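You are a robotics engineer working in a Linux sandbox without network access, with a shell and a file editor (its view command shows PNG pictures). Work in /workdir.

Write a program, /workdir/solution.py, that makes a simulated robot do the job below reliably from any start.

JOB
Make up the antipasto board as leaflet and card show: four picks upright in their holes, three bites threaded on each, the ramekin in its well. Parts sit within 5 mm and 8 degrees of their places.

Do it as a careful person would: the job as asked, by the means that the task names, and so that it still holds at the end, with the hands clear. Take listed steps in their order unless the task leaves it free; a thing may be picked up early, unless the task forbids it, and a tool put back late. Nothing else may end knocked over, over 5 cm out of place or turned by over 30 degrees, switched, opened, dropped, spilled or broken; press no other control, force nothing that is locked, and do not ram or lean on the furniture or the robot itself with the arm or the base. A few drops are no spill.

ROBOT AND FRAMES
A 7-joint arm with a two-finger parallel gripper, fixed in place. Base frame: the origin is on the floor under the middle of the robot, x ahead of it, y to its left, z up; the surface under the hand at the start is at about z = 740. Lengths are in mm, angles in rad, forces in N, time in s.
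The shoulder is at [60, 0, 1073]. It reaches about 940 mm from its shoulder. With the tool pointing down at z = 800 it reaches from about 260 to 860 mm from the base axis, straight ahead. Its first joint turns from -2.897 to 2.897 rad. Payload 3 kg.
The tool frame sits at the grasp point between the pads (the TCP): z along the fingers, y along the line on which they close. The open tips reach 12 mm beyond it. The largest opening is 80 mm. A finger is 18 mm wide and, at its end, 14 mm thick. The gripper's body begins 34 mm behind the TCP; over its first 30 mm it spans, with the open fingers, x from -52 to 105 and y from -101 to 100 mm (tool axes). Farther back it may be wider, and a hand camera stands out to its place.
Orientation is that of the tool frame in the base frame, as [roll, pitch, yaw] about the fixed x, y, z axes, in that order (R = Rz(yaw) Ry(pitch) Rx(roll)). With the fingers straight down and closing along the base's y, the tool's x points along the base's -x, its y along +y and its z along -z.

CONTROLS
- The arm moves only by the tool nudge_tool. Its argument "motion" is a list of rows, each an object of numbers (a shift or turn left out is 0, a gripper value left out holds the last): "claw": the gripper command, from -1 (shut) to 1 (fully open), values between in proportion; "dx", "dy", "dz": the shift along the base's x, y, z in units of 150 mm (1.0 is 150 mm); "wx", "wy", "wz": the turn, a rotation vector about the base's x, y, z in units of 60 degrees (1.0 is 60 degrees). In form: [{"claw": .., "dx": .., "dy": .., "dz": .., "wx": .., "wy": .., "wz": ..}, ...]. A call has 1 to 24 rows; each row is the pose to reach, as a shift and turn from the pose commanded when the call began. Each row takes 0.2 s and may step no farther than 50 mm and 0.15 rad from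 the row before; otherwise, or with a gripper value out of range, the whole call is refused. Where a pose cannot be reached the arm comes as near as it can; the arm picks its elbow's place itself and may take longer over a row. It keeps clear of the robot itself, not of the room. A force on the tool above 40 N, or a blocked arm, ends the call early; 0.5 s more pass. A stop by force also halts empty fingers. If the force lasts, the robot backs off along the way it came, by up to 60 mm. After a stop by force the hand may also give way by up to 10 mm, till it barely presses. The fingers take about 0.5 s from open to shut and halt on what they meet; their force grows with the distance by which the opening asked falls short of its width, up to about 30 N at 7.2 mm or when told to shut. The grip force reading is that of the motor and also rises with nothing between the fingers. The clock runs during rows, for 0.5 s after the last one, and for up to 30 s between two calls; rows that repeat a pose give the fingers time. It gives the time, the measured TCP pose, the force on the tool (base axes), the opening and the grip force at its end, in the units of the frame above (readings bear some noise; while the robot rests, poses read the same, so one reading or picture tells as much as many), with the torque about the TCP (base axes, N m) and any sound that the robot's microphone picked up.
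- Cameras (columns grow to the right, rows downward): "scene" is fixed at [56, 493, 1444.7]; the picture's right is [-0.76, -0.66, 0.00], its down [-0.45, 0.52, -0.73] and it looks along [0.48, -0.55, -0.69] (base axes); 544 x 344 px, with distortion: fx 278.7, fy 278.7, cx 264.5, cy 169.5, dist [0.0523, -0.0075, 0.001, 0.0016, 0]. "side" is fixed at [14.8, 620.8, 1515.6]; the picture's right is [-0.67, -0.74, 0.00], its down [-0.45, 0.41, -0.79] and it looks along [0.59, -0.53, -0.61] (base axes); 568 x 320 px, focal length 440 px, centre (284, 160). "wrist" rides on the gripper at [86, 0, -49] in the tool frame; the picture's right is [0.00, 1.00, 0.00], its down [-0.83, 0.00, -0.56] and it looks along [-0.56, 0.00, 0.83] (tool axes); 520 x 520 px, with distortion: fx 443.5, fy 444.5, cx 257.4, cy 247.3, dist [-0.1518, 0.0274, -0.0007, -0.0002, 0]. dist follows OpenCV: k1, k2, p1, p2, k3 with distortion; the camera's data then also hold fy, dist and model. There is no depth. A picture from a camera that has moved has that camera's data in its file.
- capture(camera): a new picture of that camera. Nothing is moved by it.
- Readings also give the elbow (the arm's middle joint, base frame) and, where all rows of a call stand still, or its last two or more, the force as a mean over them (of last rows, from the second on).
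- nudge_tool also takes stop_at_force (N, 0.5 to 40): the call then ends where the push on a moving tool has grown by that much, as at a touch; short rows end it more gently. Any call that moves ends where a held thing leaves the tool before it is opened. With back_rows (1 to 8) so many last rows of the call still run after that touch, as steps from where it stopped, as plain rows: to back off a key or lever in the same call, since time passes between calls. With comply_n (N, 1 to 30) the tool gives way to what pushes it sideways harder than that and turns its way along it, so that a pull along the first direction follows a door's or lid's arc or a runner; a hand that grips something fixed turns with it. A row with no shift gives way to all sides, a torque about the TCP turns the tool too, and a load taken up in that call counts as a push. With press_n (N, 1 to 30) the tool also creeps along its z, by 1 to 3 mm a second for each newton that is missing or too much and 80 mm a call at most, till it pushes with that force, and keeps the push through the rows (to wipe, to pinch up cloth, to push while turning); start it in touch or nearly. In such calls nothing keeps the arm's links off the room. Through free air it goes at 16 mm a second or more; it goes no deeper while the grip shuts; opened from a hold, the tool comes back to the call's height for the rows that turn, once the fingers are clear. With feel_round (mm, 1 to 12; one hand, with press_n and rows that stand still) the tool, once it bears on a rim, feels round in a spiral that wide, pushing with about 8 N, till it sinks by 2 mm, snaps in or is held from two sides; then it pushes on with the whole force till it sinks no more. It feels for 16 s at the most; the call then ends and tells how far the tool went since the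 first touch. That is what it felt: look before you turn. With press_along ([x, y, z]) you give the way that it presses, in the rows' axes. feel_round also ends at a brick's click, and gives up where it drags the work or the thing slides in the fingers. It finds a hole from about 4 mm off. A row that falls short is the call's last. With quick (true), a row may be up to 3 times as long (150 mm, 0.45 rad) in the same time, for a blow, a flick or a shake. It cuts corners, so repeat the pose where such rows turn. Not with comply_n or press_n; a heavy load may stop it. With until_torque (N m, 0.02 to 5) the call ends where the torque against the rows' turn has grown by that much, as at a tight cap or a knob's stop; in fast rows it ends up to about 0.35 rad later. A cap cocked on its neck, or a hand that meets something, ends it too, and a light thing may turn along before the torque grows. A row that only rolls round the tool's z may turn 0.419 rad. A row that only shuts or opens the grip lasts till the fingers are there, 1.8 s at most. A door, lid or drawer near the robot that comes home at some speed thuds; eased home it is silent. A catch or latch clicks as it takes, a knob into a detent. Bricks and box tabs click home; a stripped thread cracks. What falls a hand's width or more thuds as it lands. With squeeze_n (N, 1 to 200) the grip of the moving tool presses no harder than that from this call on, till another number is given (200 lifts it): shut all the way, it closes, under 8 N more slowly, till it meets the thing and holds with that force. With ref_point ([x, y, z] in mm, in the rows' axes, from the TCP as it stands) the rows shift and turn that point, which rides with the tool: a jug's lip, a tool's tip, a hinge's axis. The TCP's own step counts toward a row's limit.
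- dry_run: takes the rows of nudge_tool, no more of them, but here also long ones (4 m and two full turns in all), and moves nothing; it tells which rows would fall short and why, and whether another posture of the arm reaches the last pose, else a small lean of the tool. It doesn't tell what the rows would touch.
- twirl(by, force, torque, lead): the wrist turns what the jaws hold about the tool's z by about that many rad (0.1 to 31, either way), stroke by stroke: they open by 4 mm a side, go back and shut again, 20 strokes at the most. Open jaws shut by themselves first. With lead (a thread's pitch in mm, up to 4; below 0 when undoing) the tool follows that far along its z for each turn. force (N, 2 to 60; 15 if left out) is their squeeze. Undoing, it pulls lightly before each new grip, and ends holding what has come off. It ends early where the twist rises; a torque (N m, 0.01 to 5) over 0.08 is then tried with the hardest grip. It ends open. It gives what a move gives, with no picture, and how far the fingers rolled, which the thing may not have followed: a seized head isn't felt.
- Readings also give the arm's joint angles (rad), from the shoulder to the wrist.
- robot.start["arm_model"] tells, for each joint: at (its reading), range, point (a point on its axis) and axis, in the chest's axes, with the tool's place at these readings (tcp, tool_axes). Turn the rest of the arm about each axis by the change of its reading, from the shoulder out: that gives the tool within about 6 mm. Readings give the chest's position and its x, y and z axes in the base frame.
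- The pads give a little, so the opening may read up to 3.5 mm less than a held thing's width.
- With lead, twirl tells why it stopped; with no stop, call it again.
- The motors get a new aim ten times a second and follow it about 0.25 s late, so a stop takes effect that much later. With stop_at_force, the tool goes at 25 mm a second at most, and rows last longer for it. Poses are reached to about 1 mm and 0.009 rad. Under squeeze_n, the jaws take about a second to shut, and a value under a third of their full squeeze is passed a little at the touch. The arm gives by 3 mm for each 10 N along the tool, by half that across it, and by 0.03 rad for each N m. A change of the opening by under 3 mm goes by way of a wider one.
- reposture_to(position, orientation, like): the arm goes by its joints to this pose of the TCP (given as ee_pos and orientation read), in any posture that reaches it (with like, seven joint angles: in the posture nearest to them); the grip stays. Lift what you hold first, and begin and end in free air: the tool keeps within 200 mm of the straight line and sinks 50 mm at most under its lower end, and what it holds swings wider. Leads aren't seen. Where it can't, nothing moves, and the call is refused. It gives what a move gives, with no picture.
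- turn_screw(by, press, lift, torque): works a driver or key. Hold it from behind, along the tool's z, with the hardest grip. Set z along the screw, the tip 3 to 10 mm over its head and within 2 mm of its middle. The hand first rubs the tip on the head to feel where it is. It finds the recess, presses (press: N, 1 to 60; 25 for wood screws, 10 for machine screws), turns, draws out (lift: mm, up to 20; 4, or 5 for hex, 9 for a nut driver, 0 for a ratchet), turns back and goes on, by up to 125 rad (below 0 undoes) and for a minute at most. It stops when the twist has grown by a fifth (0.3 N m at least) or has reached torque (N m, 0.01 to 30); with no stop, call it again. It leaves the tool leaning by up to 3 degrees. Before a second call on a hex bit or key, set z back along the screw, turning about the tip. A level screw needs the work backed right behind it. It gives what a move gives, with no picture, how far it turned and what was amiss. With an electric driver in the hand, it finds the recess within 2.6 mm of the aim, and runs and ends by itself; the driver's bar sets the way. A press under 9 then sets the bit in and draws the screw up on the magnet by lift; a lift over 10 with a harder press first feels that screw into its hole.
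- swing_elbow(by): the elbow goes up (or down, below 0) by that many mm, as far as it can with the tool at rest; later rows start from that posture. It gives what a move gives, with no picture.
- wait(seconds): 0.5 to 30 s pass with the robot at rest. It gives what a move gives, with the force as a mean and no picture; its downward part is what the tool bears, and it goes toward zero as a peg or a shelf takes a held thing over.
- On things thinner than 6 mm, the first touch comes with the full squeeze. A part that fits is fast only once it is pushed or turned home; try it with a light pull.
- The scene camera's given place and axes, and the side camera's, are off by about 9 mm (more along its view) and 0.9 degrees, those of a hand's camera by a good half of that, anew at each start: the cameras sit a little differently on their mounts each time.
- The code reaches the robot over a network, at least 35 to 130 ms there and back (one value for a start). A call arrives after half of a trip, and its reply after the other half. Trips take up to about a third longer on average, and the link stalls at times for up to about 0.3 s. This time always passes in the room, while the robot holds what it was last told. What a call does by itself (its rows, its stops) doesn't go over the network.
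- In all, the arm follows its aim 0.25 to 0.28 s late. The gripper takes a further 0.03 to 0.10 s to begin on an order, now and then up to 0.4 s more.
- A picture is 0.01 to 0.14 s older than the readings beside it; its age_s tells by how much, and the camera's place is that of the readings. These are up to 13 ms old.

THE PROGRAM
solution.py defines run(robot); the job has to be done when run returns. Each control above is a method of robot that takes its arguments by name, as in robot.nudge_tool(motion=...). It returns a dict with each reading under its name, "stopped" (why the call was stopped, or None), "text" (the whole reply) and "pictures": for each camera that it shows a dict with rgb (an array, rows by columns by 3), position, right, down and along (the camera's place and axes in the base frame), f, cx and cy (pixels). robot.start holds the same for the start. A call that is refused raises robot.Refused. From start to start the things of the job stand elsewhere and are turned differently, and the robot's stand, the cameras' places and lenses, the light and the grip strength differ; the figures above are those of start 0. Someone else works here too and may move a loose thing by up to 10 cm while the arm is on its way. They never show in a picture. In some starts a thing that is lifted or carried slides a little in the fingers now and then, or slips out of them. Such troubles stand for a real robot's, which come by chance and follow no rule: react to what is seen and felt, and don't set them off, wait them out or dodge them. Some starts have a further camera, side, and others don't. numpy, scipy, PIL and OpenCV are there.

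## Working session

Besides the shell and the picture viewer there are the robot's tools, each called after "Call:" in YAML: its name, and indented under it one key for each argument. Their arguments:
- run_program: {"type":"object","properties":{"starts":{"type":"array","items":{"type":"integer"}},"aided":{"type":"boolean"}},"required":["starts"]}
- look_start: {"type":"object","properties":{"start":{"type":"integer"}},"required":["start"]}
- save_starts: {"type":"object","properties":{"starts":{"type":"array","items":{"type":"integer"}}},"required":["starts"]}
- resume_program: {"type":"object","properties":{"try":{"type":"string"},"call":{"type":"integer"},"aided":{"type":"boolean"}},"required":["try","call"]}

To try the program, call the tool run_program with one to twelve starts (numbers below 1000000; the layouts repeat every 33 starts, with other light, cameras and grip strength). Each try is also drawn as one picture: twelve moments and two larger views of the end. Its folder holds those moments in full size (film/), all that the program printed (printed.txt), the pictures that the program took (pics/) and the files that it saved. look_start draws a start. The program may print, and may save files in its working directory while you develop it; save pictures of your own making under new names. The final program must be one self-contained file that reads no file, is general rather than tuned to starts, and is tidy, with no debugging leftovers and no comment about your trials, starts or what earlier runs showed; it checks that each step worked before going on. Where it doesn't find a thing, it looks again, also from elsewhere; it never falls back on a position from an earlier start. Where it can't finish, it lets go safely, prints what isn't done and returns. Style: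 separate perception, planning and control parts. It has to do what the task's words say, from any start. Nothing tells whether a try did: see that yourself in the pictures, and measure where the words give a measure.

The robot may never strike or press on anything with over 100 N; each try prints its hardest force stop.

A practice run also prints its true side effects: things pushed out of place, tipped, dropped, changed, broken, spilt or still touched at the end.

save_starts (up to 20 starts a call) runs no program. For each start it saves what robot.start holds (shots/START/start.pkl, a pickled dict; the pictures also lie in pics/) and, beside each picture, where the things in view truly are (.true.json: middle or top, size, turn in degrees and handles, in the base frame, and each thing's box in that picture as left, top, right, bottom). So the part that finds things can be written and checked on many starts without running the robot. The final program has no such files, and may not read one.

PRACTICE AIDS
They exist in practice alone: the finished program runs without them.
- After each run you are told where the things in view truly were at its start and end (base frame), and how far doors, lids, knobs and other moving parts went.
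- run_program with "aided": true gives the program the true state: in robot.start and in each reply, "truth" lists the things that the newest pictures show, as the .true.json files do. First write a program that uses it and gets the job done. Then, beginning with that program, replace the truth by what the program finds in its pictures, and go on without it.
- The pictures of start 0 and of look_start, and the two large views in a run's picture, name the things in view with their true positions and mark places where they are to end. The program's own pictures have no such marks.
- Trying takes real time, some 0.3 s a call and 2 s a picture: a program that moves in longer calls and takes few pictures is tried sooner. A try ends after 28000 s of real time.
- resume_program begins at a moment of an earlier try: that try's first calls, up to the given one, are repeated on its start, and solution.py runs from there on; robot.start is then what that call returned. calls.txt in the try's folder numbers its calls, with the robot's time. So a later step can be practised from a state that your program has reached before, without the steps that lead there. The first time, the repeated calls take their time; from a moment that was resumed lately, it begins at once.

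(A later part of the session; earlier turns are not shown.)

```bash
cd /workdir && sed -n 1,330p src/p1_percep.py
```

```text
# ======================================================================================
# Perception: finding things in the wrist camera's pictures and measuring their poses
# ======================================================================================

LOCKED = 1e-4       # spread of a pose parameter that a fit may not change
EDGE_SPREAD = 0.35  # pixels by which an outline may seem shifted outward or inward


class Camera:
    """The wrist camera: its lens, its white balance and its mount on the tool."""

    def __init__(self, picture, tool):
        self.focal = np.array([picture["f"], picture.get("fy", picture["f"])], float)
        self.centre = np.array([picture["cx"], picture["cy"]], float)
        self.dist = np.array(picture.get("dist", np.zeros(5)), float)
        axes = np.column_stack([picture["right"], picture["down"], picture["along"]])
        self.mount = inverse(tool) @ make_pose(picture["position"], Rotation.from_matrix(axes).as_rotvec())
        self.slack = 6.0    # how far the mount may be off
        self.gain = grey_balance(picture["rgb"])
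        rows, columns = np.indices(picture["rgb"].shape[:2])
        matrix = np.array([[self.focal[0], 0, self.centre[0]], [0, self.focal[1], self.centre[1]], [0, 0, 1]])
        pixels = np.dstack([columns, rows]).reshape(-1, 1, 2).astype(float)
        flat = cv2.undistortPointsIter(pixels, matrix, self.dist, None, None, (cv2.TERM_CRITERIA_COUNT, 15, 0))
        self.rays = np.dstack([flat.reshape(*rows.shape, 2), np.ones(rows.shape)]).astype(np.float32)

    def project(self, points):
        """Pixels of points in the camera's frame. Points behind it land far outside the picture."""
        depth = np.maximum(points[..., 2], 1e-3)
        x, y = np.clip(points[..., 0] / depth, -4, 4), np.clip(points[..., 1] / depth, -4, 4)
        k1, k2, p1, p2, k3 = self.dist
        r2 = x * x + y * y
        radial = 1 + r2 * (k1 + r2 * (k2 + r2 * k3))
        bent = (x * radial + 2 * p1 * x * y + p2 * (r2 + 2 * x * x), y * radial + 2 * p2 * x * y + p1 * (r2 + 2 * y * y))
        return np.stack(bent, axis=-1) * self.focal + self.centre


class View:
    """One picture, white-balanced, with the tool pose at which it was taken."""

    def __init__(self, camera, rgb, tool, opening):
        self.camera, self.tool = camera, tool
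        self.rgb = cv2.GaussianBlur((rgb * camera.gain).astype(np.float32), (0, 0), 0.6)
        self.free = np.ones(rgb.shape[:2], bool)
        self.free[:3] = self.free[-3:] = self.free[:, :3] = self.free[:, -3:] = False
        for box in finger_boxes(opening):
            self.free &= ~self.cover(transform(tool, box_corners(box + [[-camera.slack], [camera.slack]])))

    @property
    def pose(self):
        return self.tool @ self.camera.mount

    def project(self, points):
        return self.camera.project(transform(inverse(self.pose), points))

    def ray(self, pixel):
        """Unit vector, in base axes, through a pixel."""
        local = cv2.getRectSubPix(self.camera.rays, (1, 1), (float(pixel[0]), float(pixel[1])))[0, 0]
        return self.pose[:3, :3] @ local / norm(local)

    def at_height(self, pixel, z):
        ray, eye = self.ray(pixel), self.pose[:3, 3]
        return eye + ray * (z - eye[2]) / min(ray[2], -0.05)

    def scale_at(self, point):
        """Pixels for each mm at a point."""
        return self.camera.focal[0] / norm(point - self.pose[:3, 3])

    def sample(self, image, pixels):
        """Bilinear samples of an image at a two-dimensional array of pixels."""
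        return cv2.remap(image, pixels.astype(np.float32), None, cv2.INTER_LINEAR, borderMode=cv2.BORDER_REPLICATE)

    def shows(self, pixels):
        """Which of the pixels lie in the picture and beside the fingers."""
        index = np.clip(np.round(pixels).astype(int), 0, np.array(self.free.shape[::-1]) - 1)
        return self.free[index[..., 1], index[..., 0]]

    def cover(self, points):
        """Mask of the pixels that the convex body of these points covers."""
        mask = np.zeros(self.rgb.shape[:2], np.uint8)
        _, pixels, _ = outline(self, points, 6.0)
        if len(pixels) > 2:
            cv2.fillPoly(mask, [np.round(pixels).astype(np.int32)], 1)
        return mask > 0


# ---- colours

def chroma(rgb):
    """Log ratios of red and of blue to green; shadows hardly change them."""
    logs = np.log(rgb + 2.0)
    return logs[..., 0] - logs[..., 1], logs[..., 2] - logs[..., 1]


def grey_balance(rgb):
    """Channel gains that make the table, the commonest dull colour in the picture, grey."""
    ratios = np.stack(chroma(cv2.GaussianBlur(rgb, (0, 0), 1.5)[: 2 * len(rgb) // 3: 3, ::3]), axis=-1).reshape(-1, 2)
    cast = np.zeros(2)
    for width in (0.12, 0.08, 0.05, 0.03, 0.03):
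        weights = np.exp(-0.5 * (norm(ratios - cast) / width) ** 2) + 1e-12
        cast = weights @ ratios / weights.sum()
    return np.exp([-cast[0], 0.0, -cast[1]])


def ramp(values, zero, one):
    return np.clip((values - zero) / (one - zero), 0, 1)


def likeness(colour, rgb):
    """How much, from 0 to 1, white-balanced pixels look like a named colour."""
    red, blue = chroma(rgb)
    warmth = red / np.maximum(-blue, 0.05)
    if colour == "green":
        return ramp(-blue, 0.25, 0.55) * ramp(warmth, 0.06, -0.04)
    if colour == "yellow":
        return ramp(-blue, 0.3, 0.6) * ramp(warmth, -0.02, 0.08) * ramp(warmth, 0.38, 0.28)
    if colour == "wood":
        return ramp(-blue, 0.18, 0.36) * ramp(warmth, 0.12, 0.3) * ramp(warmth, 1.5, 1.0)
    if colour == "red":
        return ramp(red, 0.2, 0.45) * ramp(warmth, 1.1, 1.7) * ramp(blue, 0.15, 0.0)
    if colour == "blue":
        return ramp(-red, 0.06, 0.18) * ramp(blue, 0.02, 0.1)
    return ramp(np.abs(red - 0.03), 0.24, 0.12) * ramp(np.abs(blue + 0.1), 0.36, 0.2)


def edge_gate(colour, inside, outside):
    """How well the colours on both sides of a step suit the outline of a patch."""
    darker = (outside.sum(-1) - inside.sum(-1)) / (outside.sum(-1) + inside.sum(-1) + 15)
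    if colour == "hole":
        return ramp(darker, 0.02, 0.12)
    if colour == "rim":
        return likeness("wood", outside) * ramp(darker, -0.1, 0.08)
    if colour == "white":
        return likeness(colour, inside) * (1 - 0.7 * likeness(colour, outside) * ramp(darker, -0.06, 0.0))
    return likeness(colour, inside) * (1 - 0.75 * likeness(colour, outside))


# ---- fitting a shape to the edges in pictures

def outline(view, points, spacing):
    """Points evenly spaced round the silhouette of a convex body, their pixels and outward normals."""
    local = transform(inverse(view.pose), points)
    points, local = points[local[:, 2] > 5], local[local[:, 2] > 5]
    if len(points) < 3:
        return np.zeros((0, 3)), np.zeros((0, 2)), np.zeros((0, 2))
    flat = local[:, :2] / local[:, 2:] * view.camera.focal
    ring = cv2.convexHull(flat.astype(np.float32), returnPoints=False).ravel()
    ring = np.append(ring, ring[0])
    run = np.append(0, np.cumsum(norm(np.diff(flat[ring], axis=0))))
    marks = np.linspace(0, run[-1], int(np.clip(run[-1] / spacing, 12, 600)), endpoint=False)
    spots, ahead = (np.column_stack([np.interp(at, run, axis) for axis in points[ring].T]) for at in (marks, marks + 0.3))
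    pixels = view.project(spots)
    tangents = view.project(ahead) - pixels
    return spots, pixels, tangents[:, ::-1] * [1, -1] / (norm(tangents)[:, None] + 1e-9)


def trace(view, patches, pose, reach):
    """Looks across the patches' outlines for their edges, up to `reach` pixels to either side.

    Gives rows of: point on the thing (3), edge pixel (2), normal (2), strength and 1 for a hole's edge.
    """
    found = [np.zeros((0, 9))]
    offsets = np.arange(-reach - 2.5, reach + 2.6, 0.5)
    for patch in patches:
        points = transform(pose, patch.points)
        sight = view.pose[:3, 3] - points.mean(axis=0)
        if patch.facing and patch.facing * pose[:3, 2] @ sight < 0.3 * norm(sight):
            continue
        spots, pixels, normals = outline(view, points, 2.0 if patch.colour == "hole" else 4.0)
        seen = view.shows(pixels + 2 * normals) & view.shows(pixels - 2 * normals)
        if not seen.any():
            continue
        spots, pixels, normals = spots[seen], pixels[seen], normals[seen]
        across = pixels[:, None] + normals[:, None] * offsets[:, None]
        profile = view.sample(view.rgb, across)
        step = norm(profile[:, 7:-3] - profile[:, 3:-7]) / (norm(profile).mean(axis=1, keepdims=True) + 15)
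        gate = edge_gate(patch.colour, profile[:, :-10], profile[:, 10:]) * view.shows(across[:, 5:-5])
        nearness = np.exp(-0.5 * (offsets[5:-5] / (reach + 2)) ** 2)
        best = np.argmax(step * gate * nearness, axis=1).clip(1, step.shape[1] - 2)
        rows = np.arange(len(best))
        before, peak, after = (step[rows, best + i] for i in (-1, 0, 1))
        fine = np.clip((after - before) / np.maximum(4 * peak - 2 * before - 2 * after, 1e-6), -1, 1)
        edge = pixels + normals * (offsets[5:-5][best] + 0.5 * fine)[:, None]
        strength = gate[rows, best] * ramp(peak, 0.03, 0.14)
        found.append(np.column_stack([transform(inverse(pose), spots), edge, normals, strength, np.full(len(best), patch.facing != 0)]))
    return np.concatenate(found)


@dataclass(eq=False)
class Fit:
    pose: np.ndarray
    hits: float         # outline points that met their edge
    tried: int          # outline points that were in view

    @property
    def share(self):
        return self.hits / max(self.tried, 12)

    @property
    def merit(self):
        return self.hits - 0.4 * self.tried


def fit(views, patches, pose, spread, reaches=(9, 5, 3, 2), frame=None, mount_spread=None):
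    """Moves a shape until its outlines lie on the edges in the views.

    `spread` is the expected error of the pose along and about the axes of `frame` (the pose itself
    if left out). With `mount_spread` the camera's mount is corrected in the same fit. Blur makes
    bodies and holes look a little wider or narrower than they are, so that is fitted too.
    """
    camera = views[0].camera
    frame = pose if frame is None else frame
    in_frame, mount = inverse(frame) @ pose, camera.mount
    spread = np.array([*spread, *(mount_spread or ()), EDGE_SPREAD, 2 * EDGE_SPREAD], float)
    loose = np.flatnonzero(spread > LOCKED)
    change = np.zeros(len(spread))

    def pose_at(x):
        return frame @ make_pose(x[:3], x[3:6]) @ in_frame

    def mount_at(x):
        return mount @ make_pose(x[6:9], x[9:12]) if mount_spread else mount

    def misfit(x, edges):
        shape, eye = pose_at(x), mount_at(x)
        return np.concatenate([((camera.project(transform(inverse(view.tool @ eye) @ shape, e[:, :3])) - e[:, 3:5])
                                * e[:, 5:7]).sum(axis=1) + np.where(e[:, 8], x[-1], x[-2]) for view, e in zip(views, edges)])

    for reach in reaches:
        edges = [trace(view, patches, pose_at(change), reach) for view in views]
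        strength = np.concatenate(edges)[:, 7]
        errors = misfit(change, edges)
        slopes = np.column_stack([(misfit(change + 1e-4 * np.eye(len(spread))[i], edges) - errors) / 1e-4 for i in loose])
        step = np.zeros(len(loose))
        for scale in (reach, reach / 2, reach / 3, reach / 3):
            weighted = slopes.T * strength / (1 + ((errors + slopes @ step) / scale) ** 2) / (0.6 + reach / 4) ** 2
            prior = spread[loose] ** -2
            step = -np.linalg.solve(weighted @ slopes + np.diag(prior), weighted @ errors + prior * change[loose])
        change[loose] += step
        errors = errors + slopes @ step
        camera.mount = mount_at(change)
    return Fit(pose_at(change), float(strength @ np.exp(-0.5 * (errors / 1.2) ** 2)), len(errors))


# ---- the furniture: boards, leaflet and card

MAP_CELL, MAP_REACH = 4.0, 1100.0
MAP_POINTS = np.stack(np.meshgrid(np.arange(-300, MAP_REACH, MAP_CELL), np.arange(-MAP_REACH, MAP_REACH, MAP_CELL)), axis=-1)


def ground_map(views, z, feature):
    """The mean of a feature of the views on a level plane; 0 where no view shows it."""
    points = np.dstack([MAP_POINTS, np.full(MAP_POINTS.shape[:2], z)])
    total, weight = np.zeros((2,) + points.shape[:2], np.float32)
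    for view in views:
        pixels = view.project(points)
        central = view.shows(pixels) * np.exp(-(norm(pixels - view.camera.centre) / 150) ** 2) * (norm(MAP_POINTS) < MAP_REACH)
        total += central * view.sample(feature(view).astype(np.float32), pixels)
        weight += central
    return total / (weight + 1e-6)


def best_match(ground, areas, yaws, allowed=None):
    """Best place and yaw of a pattern of weighted rectangles (x0, x1, y0, y1, weight) on a map."""
    half = int(max(np.hypot(max(abs(a[0]), abs(a[1])), max(abs(a[2]), abs(a[3]))) for a in areas) / MAP_CELL) + 1
    grid_x, grid_y = np.meshgrid(*[np.arange(-half, half + 1) * MAP_CELL] * 2)
    best = (-np.inf, None, 0.0)
    for yaw in yaws:
        x, y = np.cos(yaw) * grid_x + np.sin(yaw) * grid_y, np.cos(yaw) * grid_y - np.sin(yaw) * grid_x
        masks = [((x >= x0) & (x < x1) & (y >= y0) & (y < y1), weight) for x0, x1, y0, y1, weight in areas]
        score = cv2.filter2D(ground, -1, sum(weight * mask / mask.sum() for mask, weight in masks).astype(np.float32))
        if allowed:
            score[~allowed(yaw)] = -np.inf
        cell = np.unravel_index(np.argmax(score), score.shape)
        best = max(best, (score[cell], MAP_POINTS[cell], yaw), key=lambda match: match[0])
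    return best


def level_spread(shift, yaw):
    return (shift, shift, LOCKED, LOCKED, LOCKED, yaw)


def find_slab(views, body, size):
    """Pose of the top of a board that lies on the table, or None."""
    top = TABLE_Z + size[2]
    ground = ground_map(views, top, lambda view: likeness(body.colour, view.rgb))
    x, y = size[:2] / 2
    areas = [(-x, x, -y, y, 1.0)] + [(*sides, -0.25) for sides in ((x + 12, x + 40, -y, y), (-x - 40, -x - 12, -y, y),
                                                                  (-x, x, y + 12, y + 40), (-x, x, -y - 40, -y - 12))]
    score, place, yaw = best_match(ground, areas, np.arange(0, np.pi, 0.07))
    if score < 0.5:
        return None
    return fit(views, [body], yawed(yaw, (*place, top)), level_spread(20, 0.1), (20, 12, 6, 3)).pose


def find_board(views):
    """Pose of the wooden board, turned so that its x points to the well, or None."""
    pose = find_slab(views, BOARD_BODY, BOARD_SIZE)
    if pose is None:
        return None
    ways = [pose, pose @ yawed(np.pi)]
    return max(ways, key=lambda way: sum(fit([view], BOARD_HOLES + [BOARD_WELL], way, level_spread(3, 0.01), (5, 3, 2)).hits
                                         for view in views))


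def greyness(rgb):
    return ramp(np.hypot(*chroma(rgb)), 0.11, 0.06)


def paperness(view):
    """High on paper, whose weakest channel outshines the table, and on the brown that is printed on it."""
    weakest = np.log(view.rgb.min(axis=2) + 5)
    grey = view.free & (greyness(view.rgb) > 0.9)
    level = np.percentile(weakest[grey], 60) if grey.sum() > 2000 else np.median(weakest)
    return np.maximum(np.clip(weakest - level, 0, 0.8), 0.4 * likeness("wood", view.rgb))


def table_goes_on(view, points):
    """Whether the view shows the table, or a board on it, at most of these points."""
    pixels = view.project(points)
    rgb = view.sample(view.rgb, pixels[None])[0]
    table = np.maximum(greyness(rgb), np.maximum(likeness("blue", rgb), likeness("wood", rgb) * (rgb[:, 0] > 70)))
    return np.mean(table[view.shows(pixels)] > 0.5) > 0.6 if view.shows(pixels).any() else False


def find_table(views):
    """Outline of the grey table top, joined to the robot's base."""
    grey = ndimage.binary_opening(ground_map(views, TABLE_Z, lambda view: greyness(view.rgb)) > 0.7, iterations=4)
    labels, count = ndimage.label(grey)
```

```bash
cd /workdir && sed -n 330,700p src/p1_percep.py
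```

```text
    labels, count = ndimage.label(grey)
    sizes = ndimage.sum(grey, labels, range(count + 1))
    points = np.vstack([MAP_POINTS[sizes[labels] > 0.2 * sizes.max()], [(0, 0)]])
    return cv2.convexHull(points.astype(np.float32))


def find_panels(views, board):
    """Leaflet and card, found by the straight foot of their front faces."""
    def local(pose):
        return (MAP_POINTS - pose[:2, 3]) @ pose[:2, :2]

    ground = ground_map(views, TABLE_Z, paperness)
    ground[np.all(np.abs(local(board)) < BOARD_SIZE[:2] / 2 + 25, axis=-1) & (ground < 0.45)] = 0
    bearing = np.arctan2(MAP_POINTS[..., 1], MAP_POINTS[..., 0])
    panels = []
    for size in PANEL_SIZES:
        y = size[0] / 2
        areas = [(0, 10, -y, y, 0.7), (10, 110, -y, y, 0.9), (-20, -3, -y, y, -1.2),
                 (0, 16, y + 4, y + 28, -0.2), (0, 16, -y - 28, -y - 4, -0.2)]
        score, place, yaw = best_match(ground, areas, np.arange(-1.6, 1.9, 0.05), lambda a: np.abs(wrap(bearing - a)) < 0.9)
        if score > 0.2:
            face = Patch(panel_face(*size), "white")
            pose = fit(views, [face], yawed(yaw, (*place, TABLE_Z)), level_spread(8, 0.04), (6, 4, 3)).pose
            panels.append((pose, size))
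            ground[(local(pose)[..., 0] > -10) & (np.abs(local(pose)[..., 1]) < y + 5)] = 0
    return panels


def calibrate(views, board):
    """Corrects the camera's mount and the board's pose together, on the board's holes."""
    fit_mount = (6, 6, 6, 0.012, 0.012, 0.012)
    rough = fit(views, [BOARD_BODY], board, level_spread(15, 0.05), (24, 14, 8, 4), mount_spread=fit_mount)
    return fit(views, BOARD_HOLES + [BOARD_WELL], rough.pose, level_spread(3, 0.02), (5, 3, 2, 2), mount_spread=fit_mount)


# ---- loose things

def blob_radius(kind):
    """Radius of the largest circle within the coloured part of a thing."""
    return {PICK: 5.0, SALAMI: 14.0, CHEESE: 11.5}.get(kind, kind.width / 2)


def resting_pose(kind, view, pixel, world):
    """Pose of an upright thing whose coloured part is centred on a pixel."""
    if kind is PICK:
        foot_z = TABLE_Z + SOCKET_SIZE[2] - SOCKET_DEPTH
        return make_pose((*view.at_height(pixel, foot_z + 22)[:2], foot_z + kind.height / 2))
    place = view.at_height(pixel, TABLE_Z + 8 + kind.height / 2)
    return make_pose(view.at_height(pixel, world.support_z(place) + kind.height / 2))


def colour_mask(view, colour, scale):
    """Pixels of a colour, with specks, glints and bores filled in."""
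    smooth = cv2.GaussianBlur(view.rgb, (0, 0), max(0.5, 0.7 * scale))
    mask = likeness(colour, smooth) > 0.5
    if colour == "white":
        bright = np.log(smooth.min(axis=2) + 5)
        kernel = np.ones((int(38 * scale),) * 2, np.uint8)
        mask &= bright - cv2.morphologyEx(cv2.blur(bright, (5, 5)), cv2.MORPH_OPEN, kernel) > 0.3
        mask &= chroma(smooth)[1] < -0.03
    if colour == "blue":
        mask &= chroma(smooth)[0] < -0.33
    return mask


def spot_things(view, world):
    """The loose things that a view shows, each with a rough pose."""
    open_ground = view.free.copy()
    for pose, (width, length) in world.panels:
        face = panel_face(width + 8, length)
        open_ground &= ~view.cover(transform(pose, np.vstack([face, face[:12] + (2 * face[-1, 0], 0, 0)])))
    for thing in world.placed():
        open_ground &= ~view.cover(transform(thing.pose, thing.kind.patches[0].points * 1.15))
    scale = view.scale_at(view.at_height(view.camera.centre, TABLE_Z + 15))
    things = []
    for colour in ("blue", "green", "yellow", "red", "white"):
        mask = (colour_mask(view, colour, scale) & open_ground).astype(np.uint8)
        gap = int((16 if colour == "blue" else 2.5) * scale) | 1
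        mask = cv2.morphologyEx(mask, cv2.MORPH_CLOSE, cv2.getStructuringElement(cv2.MORPH_ELLIPSE, (gap, gap)))
        depth = cv2.distanceTransform(ndimage.binary_fill_holes(mask).astype(np.uint8), cv2.DIST_L2, 5)
        rows, columns = np.indices(depth.shape)
        for _ in range(25):
            row, column = np.unravel_index(np.argmax(depth), depth.shape)
            radius = depth[row, column]
            if radius < 2.0:
                break
            distance = np.hypot(rows - row, columns - column)
            blob = (distance < 1.6 * radius + 1) & (depth > 0)
            pixel = np.array([columns[blob].mean(), rows[blob].mean()])
            depth[distance < 1.9 * radius + 2] = 0
            whole = view.free[distance < 1.3 * radius + 1].all()
            kind = whole and name_blob(view, colour, pixel, radius, distance)
            if kind:
                things.append(Thing(kind, resting_pose(kind, view, pixel, world)))
            if kind is RAMEKIN:
                open_ground &= ~view.cover(transform(things[-1].pose, kind.patches[0].points))
    return [thing for thing in things if cv2.pointPolygonTest(world.table, tuple(thing.position[:2]), True) > -15]


def name_blob(view, colour, pixel, radius, distance):
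    """The kind of thing that a blob of a colour and an inner radius (pixels) is, or None."""
    size = radius / view.scale_at(view.at_height(pixel, TABLE_Z + 18))
    core, ring = view.rgb[distance <= 0.8 * radius], view.rgb[(distance > 1.7 * radius) & (distance < 2.2 * radius + 1)]
    if colour == "red":
        kind = PICK if size < 7.8 else TOMATO if chroma(core.mean(axis=0))[0] > 1.05 else SALAMI
    else:
        kind = {"green": OLIVE, "yellow": CHEESE, "white": MOZZARELLA, "blue": RAMEKIN}[colour]
    if not 0.6 < size / blob_radius(kind) < 1.5 or np.mean(likeness("red", ring) > 0.5) > 0.4 or core.max() < 20:
        return None
    if kind is MOZZARELLA and np.percentile(core.min(axis=1), 70) < 1.45 * np.percentile(ring.min(axis=1), 70):
        return None
    return kind


def update_things(world, view):
    """Brings the list of loose things up to date with a view."""
    seen, unseen = spot_things(view, world), list(world.things)
    pairs = [(norm(old.position[:2] - new.position[:2]), old, new) for old in unseen for new in seen if old.kind is new.kind]
    for distance, old, new in sorted(pairs, key=lambda pair: pair[0]):
        if distance < 20 and old in unseen and new in seen:
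            old.pose, old.missed = new.pose, 0
            unseen.remove(old)
            seen.remove(new)
    for old in unseen:
        old.missed += in_full_view(view, old.kind, old.pose)
    world.things = [thing for thing in world.things if thing.missed < 2] + seen


def in_full_view(view, kind, pose):
    points = transform(pose, kind.patches[0].points)
    middle = points.mean(axis=0)
    return bool(view.shows(view.project(middle + 1.5 * (points - middle))).all())


def bore_axes(view, kind, centre):
    """Axes that the two darkest spots on a bite would stand for."""
    scale = view.scale_at(centre)
    grey = np.log(cv2.GaussianBlur(view.rgb.max(axis=2), (0, 0), 1.0 * scale) + 10)
    size = int(10 * scale) | 1
    dips = cv2.morphologyEx(grey, cv2.MORPH_BLACKHAT, cv2.getStructuringElement(cv2.MORPH_ELLIPSE, (size, size)))
    rows, columns = np.indices(grey.shape)
    middle = view.project(centre[None])[0]
    dips[np.hypot(columns - middle[0], rows - middle[1]) > 0.97 * kind.height / 2 * scale] = 0
    axes = []
    for _ in range(2):
        row, column = np.unravel_index(np.argmax(dips), dips.shape)
        if dips[row, column] < 0.08:
            break
        dips[np.hypot(columns - column, rows - row) < 5 * scale] = 0
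        ray, offset = view.ray((column, row)), view.pose[:3, 3] - centre
        aside = offset - ray * (offset @ ray)
        axes.append(aside - ray * np.sqrt(max((kind.height / 2) ** 2 - aside @ aside, 0)))
    return axes


def measure_bite(views, kind, pose):
    """A bite's pose in any attitude, from its outline and its bore."""
    spins = (0, np.pi / 6, np.pi / 3) if kind.square else (0,)
    rough = [fit(views, kind.patches[:1], pose @ yawed(spin), (6, 6, 6, LOCKED, LOCKED, LOCKED), (12, 6, 3)) for spin in spins]
    centre = max(rough, key=lambda f: f.merit).pose[:3, 3]
    axes = [UP] + [axis for view in views for axis in bore_axes(view, kind, centre)]
    starts = [along_axis(centre, axis, spin) for axis in axes for spin in spins]
    starts += [along_axis(centre, (np.cos(a), np.sin(a), 0)) for a in np.arange(6) * np.pi / 6]
    spread = (2, 2, 2, 0.2, 0.2, 0.3 if kind.square else LOCKED)
    return max((fit(views, kind.patches, start, spread, (5, 3, 2, 2)) for start in starts), key=lambda f: f.merit)


def measure(views, thing):
    """The pose of a loose thing from close views, with its z pointing upward."""
    kind = thing.kind
    if kind not in BITES:
        return fit(views, standing_patches(kind), thing.pose, (6, 6, 0.5, 0.01, 0.01, LOCKED), (14, 8, 4, 2, 2))
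    best = measure_bite(views, kind, thing.pose)
    if best.pose[2, 2] < 0:
        best.pose = best.pose @ make_pose(turn=(np.pi, 0, 0))
    if tilt_of(best.pose) < 0.15:
        upright = yawed(np.arctan2(best.pose[1, 0], best.pose[0, 0]), best.pose[:3, 3])
        level = fit(views, kind.patches, upright, (2, 2, 2, LOCKED, LOCKED, 0.1 if kind.square else LOCKED), (3, 2))
        if level.hits > 0.9 * best.hits:
            return level
    return best


def above(patch, z):
    """The part of a patch over a height."""
    return Patch(np.maximum(patch.points, (-np.inf, -np.inf, z)), patch.colour)


def standing_patches(kind, sunk=SOCKET_DEPTH):
    """The patches of a thing; for a pick, without the end of its foot that a hole hides."""
    if kind is not PICK:
        return kind.patches
    foot, stem = kind.patches
    return [Patch(revolved([(5, sunk - kind.height / 2), (5, FOOT_LENGTH - kind.height / 2)]), foot.colour), stem]


def board_patches(world):
    """What shows of the board as it stands: its body, its empty holes and the stems in the others."""
    picks, ramekin = world.steps[0], world.steps[-1][0]
    holes = [Patch(transform(slot.pose, PICK.patches[1].points), "wood") if slot.filled else hole
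             for slot, hole in zip(picks, BOARD_HOLES)]
    return [BOARD_BODY] + holes + ([] if ramekin.filled else [BOARD_WELL])


def measure_held(view, kind, held, spread):
    """Pose of the held thing, given how far it may have moved sideways, down and about the pads' axis."""
    across, down, swing = spread
    pads = view.tool @ make_pose(turn=(0, np.arctan2(-view.tool[2, 0], -view.tool[2, 2]), 0))
    pivot = pads @ make_pose(transform(inverse(pads), (view.tool @ held)[None, :3, 3])[0] * (kind in BITES))
    turns = np.arange(-3, 4) * swing if swing > 0.1 else [0.0]
    starts = [pivot @ make_pose(turn=(0, turn, 0)) @ inverse(pivot) @ view.tool @ held for turn in turns]
    fits = [fit([view], kind.patches, start, (across, LOCKED, down, 0.004, min(swing, 0.15), LOCKED), (20, 10, 5, 3, 2), pivot)
            for start in starts]
    return max(zip(fits, turns), key=lambda pair: pair[0].merit - 3 * abs(pair[1]))[0]


def measure_tip(views, board, slot):
    """How far the tip of a bite's pick stands from over its hole, as a shift in base axes."""
    hole = board @ make_pose((slot.pose[0, 3], 0, -HOLE_DEPTH))
    pick = hole @ make_pose(PICK.height / 2 * UP)
    bare = above(PICK.patches[1], slot.pose[2, 3] + HOLE_DEPTH - PICK.height / 2)
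    result = fit(views, [bare], pick, (0.3, 0.3, LOCKED, 0.015, 0.015, LOCKED), (14, 7, 4, 2), hole)
    return (result.pose - pick)[:3] @ (0, 0, PICK.height / 2, 1) * (1, 1, 0) * (result.share > 0.3)


def colour_share(view, kind, pose):
    """How much of the place where a thing should be shows its colour; 0 if the view misses that place."""
    inner = view.cover(transform(pose, 0.8 * kind.patches[0].points))
    if np.count_nonzero(inner & view.free) < 0.5 * np.count_nonzero(inner) + 1:
        return 0.0
    smooth = cv2.GaussianBlur(view.rgb, (0, 0), view.scale_at(pose[:3, 3]))
    return float(likeness(kind.colour, smooth[inner & view.free]).mean())


def sits_in_place(view, kind, place):
    """Whether a view shows a thing in its place on the board."""
    if kind in BITES:
        return colour_share(view, kind, place) > 0.65
    result = fit([view], standing_patches(kind, HOLE_DEPTH), place, (1.0, 1.0, 3.0, 0.02, 0.02, LOCKED), (8, 4, 2))
    return result.share > 0.25 and norm((result.pose - place)[:3, 3]) < 4


def board_is_still_there(view, world):
    result = fit([view], board_patches(world), world.board, level_spread(3, 0.02), (8, 4, 2))
    return result.tried < 60 or result.share > 0.25 and norm((result.pose - world.board)[:3, 3]) < 2
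```

```bash
cd /workdir && cat src/p2_plan.py
```

```text
# ======================================================================================
# Planning: reach, clearance, and the choice of views, grasps and routes
# ======================================================================================

SHOULDER = np.array([60.0, 0.0])
FINGERS_DOWN = np.diag([1.0, -1.0, -1.0, 1.0])
MIDDLE_TWIST = -0.785           # middle of the last joint's range
HEADINGS = np.arange(24) * np.pi / 12
UNUSABLE = 1e3                  # a cost from which on a choice is ruled out


def hand_pose(position, heading, tilt):
    """Tool pose with the camera's side toward `heading`; a positive tilt raises the camera."""
    return yawed(heading, position) @ make_pose(turn=(0, -tilt, 0)) @ FINGERS_DOWN


def polar(poses):
    """Tool poses as radius, bearing, height, wrist twist and lean (3): a space in which lines are good paths."""
    offset = poses[..., :2, 3] - SHOULDER
    bearing = np.arctan2(offset[..., 1], offset[..., 0])
    heading = np.arctan2(poses[..., 0, 1], -poses[..., 1, 1])
    twist = MIDDLE_TWIST + wrap(np.pi - heading + bearing - MIDDLE_TWIST)
    level = Rotation.from_rotvec(heading[..., None] * UP).inv()
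    lean = (level * Rotation.from_matrix(poses[..., :3, :3] @ FINGERS_DOWN[:3, :3])).as_rotvec()
    return np.concatenate([np.stack([norm(offset), bearing, poses[..., 2, 3], twist], axis=-1), lean], axis=-1)


def from_polar(coordinates):
    radius, bearing, z, twist, *lean = coordinates
    position = (*(SHOULDER + radius * np.array([np.cos(bearing), np.sin(bearing)])), z)
    return yawed(np.pi + bearing - twist, position) @ make_pose(turn=lean) @ FINGERS_DOWN


def leg(start, goal, step, turn=0.13):
    """Poses from one tool pose to another that speed up and slow down gently."""
    first, last = polar(start), polar(goal)
    change = last - first
    length = norm(change[:3] * (1, max(first[0], last[0]), 1))
    count = int(1.5 * max(length / step, (abs(change[1] - change[3]) + norm(change[4:])) / turn, abs(change[3]) / turn)) + 1
    times = np.arange(1, count + 1) / count
    return [from_polar(first + change * t * t * (3 - 2 * t)) for t in times]


class Kinematics:
    """The arm's chain, solved with the elbow up."""

    def __init__(self, start):
        model, chest = start["arm_model"], np.array(start["chest position"], float)
        self.at = np.array(model["at"], float)
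        self.points = np.array(model["point"], float) + chest
        self.axes = np.array(model["axis"], float) / norm(np.array(model["axis"], float))[:, None]
        self.tool = make_pose(model["tcp"] + chest, Rotation.from_matrix(np.transpose(model["tool_axes"])).as_rotvec())
        self.limits = np.array(model["range"], float)
        self.limits[3, 0], self.limits[5, 0] = 0.47, -0.4   # the stretched elbow and the wrist bent back

    def forward(self, joints):
        """Tool poses, and the points and directions of the joints' axes, for rows of joint angles."""
        chain = np.tile(np.eye(4), (len(joints), 1, 1))
        points, axes = [], []
        for point, axis, angles in zip(self.points, self.axes, (joints - self.at).T):
            points.append(chain[:, :3, :3] @ point + chain[:, :3, 3])
            axes.append(chain[:, :3, :3] @ axis)
            link = np.tile(np.eye(4), (len(joints), 1, 1))
            link[:, :3, :3] = Rotation.from_rotvec(angles[:, None] * axis).as_matrix()
            link[:, :3, 3] = point - link[:, :3, :3] @ point
            chain = chain @ link
        return chain @ self.tool, np.stack(points, axis=1), np.stack(axes, axis=1)

    def solve(self, poses):
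        """For each pose: how far the joints stay from their limits (below 0 if out of reach), and the links' spheres."""
        coordinates = polar(poses)
        joints = np.tile([0, 0.3, 0, 1.8, 0, 1.0, 0], (len(poses), 1))
        joints[:, 0], joints[:, 6] = coordinates[:, 1], coordinates[:, 3]
        moving = [0, 1, 3, 4, 5, 6]
        for _ in range(16):
            tools, points, axes = self.forward(joints)
            errors = np.hstack([(poses - tools)[:, :3, 3] / 400, turn_between(tools, poses)])
            slopes = np.concatenate([np.cross(axes, tools[:, None, :3, 3] - points) / 400, axes], axis=2)[:, moving]
            step = np.linalg.solve(slopes @ np.swapaxes(slopes, 1, 2) + 1e-3 * np.eye(6), slopes @ errors[..., None])[..., 0]
            joints[:, moving] += step / np.maximum(1, norm(step) / 0.6)[:, None]
            joints = np.clip(joints, *(self.limits + [-0.05, 0.05]).T)
        margin = np.minimum(joints - self.limits[:, 0], self.limits[:, 1] - joints).min(axis=1)
        wrist, forearm = points[:, 5], points[:, 3] - points[:, 5]
        flange_end = poses[:, :3, 3] - 207 * poses[:, :3, 2]
        links = np.stack([flange_end, flange_end - 50 * poses[:, :3, 2], wrist, wrist + 0.25 * forearm, wrist + 0.5 * forearm], axis=1)
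        return np.where(norm(errors) < 0.01, margin, -1.0), links


LINK_RADIUS = 65.0


def skin(boxes, spacing=17.0):
    """Points on the faces of boxes."""
    points = []
    for low, high in boxes:
        grid = np.array(list(product(*(np.linspace(a, b, int(np.ceil((b - a) / spacing)) + 1) for a, b in zip(low, high)))))
        points.append(grid[np.any(np.isclose(grid, low) | np.isclose(grid, high), axis=1)])
    return np.concatenate(points)


def box_distance(points, box):
    """Signed distance from points to a box given by its lowest and highest corner."""
    beyond = np.maximum(box[0] - points, points - box[1])
    return np.sqrt(np.square(np.maximum(beyond, 0)).sum(axis=-1)) + np.minimum(beyond.max(axis=-1), 0)


def top_box(size):
    """Box of a given size that hangs under the origin."""
    return np.array([(-size[0] / 2, -size[1] / 2, -size[2]), (size[0] / 2, size[1] / 2, 0)])


def balls_of(kind, pose):
    return np.column_stack([transform(pose, kind.balls[:, :3]), kind.balls[:, 3]])


BODY_SKIN = skin(HAND_BODY)


class Obstacles:
    """Everything on the table but one thing, as boxes and spheres."""

    def __init__(self, world, but=None):
        others = [t for t in world.things if t is not but and not (but and norm(t.position - but.position) < 10)]
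        self.balls = np.concatenate([np.zeros((0, 4))] + [balls_of(t.kind, t.pose) for t in others + world.placed()])
        self.blocks = [(pose, top_box(size)) for pose, size in ((world.board, BOARD_SIZE), (world.prep, PREP_SIZE)) if pose is not None]
        sockets = world.sockets + [t.position for t in world.things if t.kind is PICK and tilt_of(t.pose) < 0.5]
        self.blocks += [(make_pose((*place[:2], TABLE_Z + SOCKET_SIZE[2])), top_box(SOCKET_SIZE)) for place in sockets]
        for pose, (width, length) in world.panels:
            box = np.array([(-3, -width / 2 - 5, -5), (60, width / 2 + 5, length + 5)])
            self.blocks.append((pose @ make_pose(turn=(0, PANEL_LEAN, 0)), box))

    def from_blocks(self, points):
        """Least distance from each row of points to the table and the boxes."""
        distance = points[..., 2].min(axis=1) - TABLE_Z
        middle = points.mean(axis=1)
        extent = norm(points - middle[:, None]).max(axis=1)
        for pose, box in self.blocks:
            near = box_distance(transform(inverse(pose), middle), box) < extent + 40
            if near.any():
                distance[near] = np.minimum(distance[near], box_distance(transform(inverse(pose), points[near]), box).min(axis=1))
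        return distance

    def from_balls(self, points):
        """Least distance from each row of points to the spheres."""
        return (norm(points[:, :, None] - self.balls[:, :3]) - self.balls[:, 3]).min(axis=(1, 2), initial=np.inf)

    def around(self, spots):
        """Free distance round spots on the table."""
        points = np.column_stack([spots[:, :2], np.full(len(spots), TABLE_Z + 5)])
        blocks = [box_distance(transform(inverse(pose), points), box) for pose, box in self.blocks]
        return np.min(blocks + [self.from_balls(points[:, None])], axis=0)

    def boxes_from_balls(self, poses, boxes):
        """Least distance from boxes that ride on the tool to the spheres."""
        balls = self.balls[norm(self.balls[:, None, :3] - poses[:, :3, 3]).min(axis=1) < 220]
        local = transform(inverse(poses), balls[:, :3])
        return np.min([(box_distance(local, box) - balls[:, 3]).min(axis=1, initial=np.inf) for box in boxes], axis=0)

    def clearances(self, poses, opening, links):
        """For tool poses: room from fingers to furniture, fingers to things, and the rest of the arm to either."""
        fingers = finger_boxes(opening)
        body = np.min([self.from_blocks(transform(poses, BODY_SKIN)), self.boxes_from_balls(poses, HAND_BODY),
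                       self.from_blocks(links) - LINK_RADIUS, self.from_balls(links) - LINK_RADIUS], axis=0)
        return self.from_blocks(transform(poses, skin(fingers, 10))), self.boxes_from_balls(poses, fingers), body


def shortage(room, least, ample):
    """Cost of having less room than is ample: 1 at the least, prohibitive below it."""
    return np.square(np.maximum(ample - room, 0) / (ample - least)) + UNUSABLE * (room < least)


def jaw_opening(kind):
    """Opening with which the fingers pass a thing."""
    return kind.width + 13.0


@dataclass(eq=False)
class Grasp:
    tool: np.ndarray
    thing: np.ndarray       # the thing's pose, with its z as it is to point in the end

    @property
    def held(self):
        """The thing's pose in the tool frame once the fingers have centred it."""
        held = inverse(self.tool) @ self.thing
        held[1, 3] = 0.0
        return held


PICK_TIP = PICK.height - HOLE_DEPTH     # height of a seated pick's tip over the board


def release_pose(slot, board, depth=26.0):
    """Where a thing is let go: in its seat, or, for a bite, threaded `depth` under the pick's tip."""
    pose = slot.pose.copy()
    if slot.kind in BITES:
        pose[2, 3] = max(pose[2, 3], PICK_TIP - depth)
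    return board @ pose


def search_ring(radius):
    """Level offsets round an aim, each across from the one before."""
    return [radius * np.array([np.cos(angle), np.sin(angle), 0]) for angle in np.array([0, 3, 1, 4, 2, 5]) * np.pi / 3]


class Planner:
    """Chooses tool poses and routes that the arm reaches with room to spare."""

    def __init__(self, kinematics, camera, world):
        self.kinematics, self.camera, self.world = kinematics, camera, world

    def cost(self, poses, opening, obstacles, rises=(0.0,), room=1.0):
        """Cost of the tool standing at each pose and at the given heights over it."""
        margin, links = self.kinematics.solve(poses)
        if max(rises) > 0:
            margin = np.minimum(margin, self.kinematics.solve(shifted(poses, max(rises) * UP))[0])
        cost = 3 * shortage(margin, 0.15, 0.5)
        worst = np.zeros(len(poses))
        for rise in rises:
            usable = cost + worst < UNUSABLE
            if usable.any():
                floor, beside, body = obstacles.clearances(shifted(poses[usable], rise * UP), opening, links[usable] + rise * UP)
                tight = shortage(floor, 0.8 * room, 2 * room) + 4 * shortage(beside, room, 8 * room) + 4 * shortage(body, 3 * room, 12 * room)
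                worst[usable] = np.maximum(worst[usable], tight)
        return cost + worst

    def view(self, target, distance, twist, opening, unlike=(), tilt=0.0, lowest=0.0):
        """Tool pose that has a free sight of a point, from another side than the earlier views; or None."""
        options = list(product(HEADINGS, (-0.4, -0.2, 0.0, 0.2, 0.4), (1.0, 1.3, 1.7)))
        poses = np.array([hand_pose(target, heading, lean) @ make_pose(-transform(self.camera.mount, stretch * distance * UP[None])[0])
                          for heading, lean, stretch in options])
        _, leans, stretches = np.transpose(options)
        sights = (poses @ self.camera.mount)[:, :3, 2]
        obstacles = Obstacles(self.world)
        cost = self.cost(poses, opening, obstacles, room=5.0) + UNUSABLE * (poses[:, 2, 3] < lowest)
        cost += 0.5 * np.abs(polar(poses)[:, 3] - twist) + 8 * (leans - tilt) ** 2 + 4 * (stretches - 1)
        cost += 10 * ramp(np.minimum(*(test(target - sights[:, None] * np.arange(36, 140, 8)[:, None])
                                       for test in (obstacles.from_blocks, obstacles.from_balls))), 14, 2)
        for view in unlike:
            cost += 8 * ramp(np.arccos(np.clip(sights @ view.pose[:3, 2], -1, 1)), 0.7, 0.2)
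        return poses[np.argmin(cost)] if cost.min() < UNUSABLE else None

    def placings(self, slot, helds):
        """For each way of holding the thing: the cheapest tool pose at which to let it go, and its cost."""
        spins = HEADINGS[::6] if slot.kind.square else HEADINGS
        depths = (26.0, 17.0) if slot.kind in BITES else (0.0,)
        goals = np.array([release_pose(slot, self.world.board, depth) @ yawed(spin) for depth in depths for spin in spins])
        poses = goals[None] @ inverse(np.array(helds))[:, None]
        cost = self.cost(poses.reshape(-1, 4, 4), jaw_opening(slot.kind), Obstacles(self.world), (0.0, 20.0, 45.0))
        cost = cost.reshape(poses.shape[:2]) + np.repeat([(depths[0] - depth) / 6 for depth in depths], len(spins))
        return poses, cost + 0.25 * np.abs(polar(poses.reshape(-1, 4, 4))[:, 3].reshape(cost.shape))

    def placing(self, slot, held):
        """Tool pose at which to let the held thing go, or None."""
        poses, cost = self.placings(slot, [held])
        return poses[0, np.argmin(cost)] if cost.min() < UNUSABLE else None

    def parking(self, kind, grasp):
        """Tool pose that sets a held bite down as it lay, on the roomiest spot of the table; or None."""
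        obstacles = Obstacles(self.world)
        spots = np.array([(*(SHOULDER + r * np.array([np.cos(a), np.sin(a)])), TABLE_Z + 200)
                          for r, a in product(np.arange(400, 620, 30), np.arange(-1.4, 1.7, 0.06))])
        inside = np.array([cv2.pointPolygonTest(self.world.table, tuple(spot[:2]), True) for spot in spots])
        cost = shortage(np.minimum(obstacles.around(spots), inside - 20), 25, 110) + norm(spots - self.world.board[:3, 3]) / 2000
        spots = spots[np.argsort(cost)[:3]]
        spots[:, 2] = TABLE_Z + grasp.thing[2, 3] - self.world.support_z(grasp.thing[:3, 3])
        poses = np.array([yawed(yaw, spot) @ shifted(grasp.tool, -grasp.thing[:3, 3]) for spot, yaw in product(spots, HEADINGS)])
        cost = self.cost(poses, jaw_opening(kind), obstacles, (2.0, 40.0)) + np.abs(polar(poses)[:, 3])
        return poses[np.argmin(cost)] if cost.min() < UNUSABLE else None

    def grasp(self, thing, slot, twist):
        """The grasp that suits both where the thing lies and its slot (None: only where it lies); or None."""
        kind = thing.kind
        grip = {PICK: kind.height / 2 - 26, RAMEKIN: kind.height / 2 - 3}.get(kind, 0.0) * UP
        floor = self.world.support_z(thing.position) + 2.0 + (WELL_DEPTH if kind is RAMEKIN else 0.0)
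        base = thing.pose if kind.square else along_axis(thing.position, thing.pose[:3, 2])
        ways = [base] + [base @ make_pose(turn=(np.pi, 0, 0))] * int(kind in BITES and tilt_of(base) > 0.9)
        tilts = np.radians([-60, -50, -40, -30, -22, -15, -8, 0, 10, 20, 30, 40, 50, 60, 70, 80, 90])
        tips = np.concatenate([box_corners(box) for box in finger_boxes(jaw_opening(kind))])
        grasps, cost = [], []
        for way, spin, (index, tilt) in product(ways, HEADINGS[::6] if kind.square else HEADINGS, enumerate(tilts)):
            tool = way @ hand_pose(grip, spin, tilt)
            if tool[2, 2] < -0.55 and abs(tool[2, 1]) < 0.55:
                least = max(2.0, (floor - transform(tool, tips)[:, 2].min()) / -tool[2, 2])
                for back in (least, least + 3.5):
                    if back < 9.5:
                        grasps.append((Grasp(tool @ make_pose(-back * UP), way), index))
                        cost.append(0.25 * back + 3 * tilt_of(tool) ** 2 + 2 * tilt ** 2 + 6 * tool[2, 1] ** 2)
        if not grasps:
            return None
        poses = np.array([grasp.tool for grasp, _ in grasps])
        cost = np.array(cost) + 0.25 * np.abs(polar(poses)[:, 3] - twist)
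        cost += self.cost(poses, jaw_opening(kind), Obstacles(self.world, but=thing), (0.0, 12.0, 40.0))
        if slot is not None:
            indices = np.array([index for _, index in grasps])
            for index in np.unique(indices[cost < UNUSABLE]):
                best = np.flatnonzero(indices == index)[np.argmin(cost[indices == index])]
                if cost[best] < cost.min() + 12 or cost.min() >= UNUSABLE:
                    cost[indices == index] += self.placings(slot, [grasps[best][0].held])[1].min()
                else:
                    cost[indices == index] += 50
        return grasps[np.argmin(cost)][0] if cost.min() < UNUSABLE else None

    def route(self, start, goal, opening, load=None):
        """Corners of a free route between two tool poses. `load` is the held thing's kind and pose in the tool."""
        obstacles = Obstacles(self.world)
        best = (-np.inf, None)
        for corners in self.route_options(start, goal, keep_lean=load is not None):
            poses = np.array([start] + [pose for a, b in zip([start] + corners, corners) for pose in leg(a, b, 30.0, 0.25)])
            margin, links = self.kinematics.solve(poses)
            room = np.min(obstacles.clearances(poses, opening, links), axis=0)
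            if load:
                balls = balls_of(*load)
                points = transform(poses, balls[:, :3])
                room = np.minimum(room, np.minimum(obstacles.from_blocks(points), obstacles.from_balls(points)) - balls[:, 3].max())
            from_ends = [room[i] + 0.25 * norm(poses[:, :3, 3] - poses[i, :3, 3]) for i in (0, -1)]
            spare = np.min(room - np.minimum(25.0, np.minimum(*from_ends)))
            if margin.min() >= min(0.1, margin[0]) and spare > best[0]:
                best = (spare, corners)
            if best[0] > -3:
                break
        return best[1] if best[0] > -18 else None

    @staticmethod
    def route_options(start, goal, keep_lean):
        """Routes from the most direct to the highest, the higher ones also drawn in toward the robot."""
        yield [goal]
        top = max(start[2, 3], goal[2, 3])
        for z, reach in product(sorted({top, top + 45, max(top, 1010), max(top, 1090)}), (np.inf, 620, 480)):
            corners = []
            for end in (start, goal):
                place = polar(end)
                if place[0] > reach and not keep_lean:
                    place[4:] = 0
                place[0], place[2] = min(place[0], reach), z
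                corners.append(from_polar(place))
            yield corners + [goal]
```

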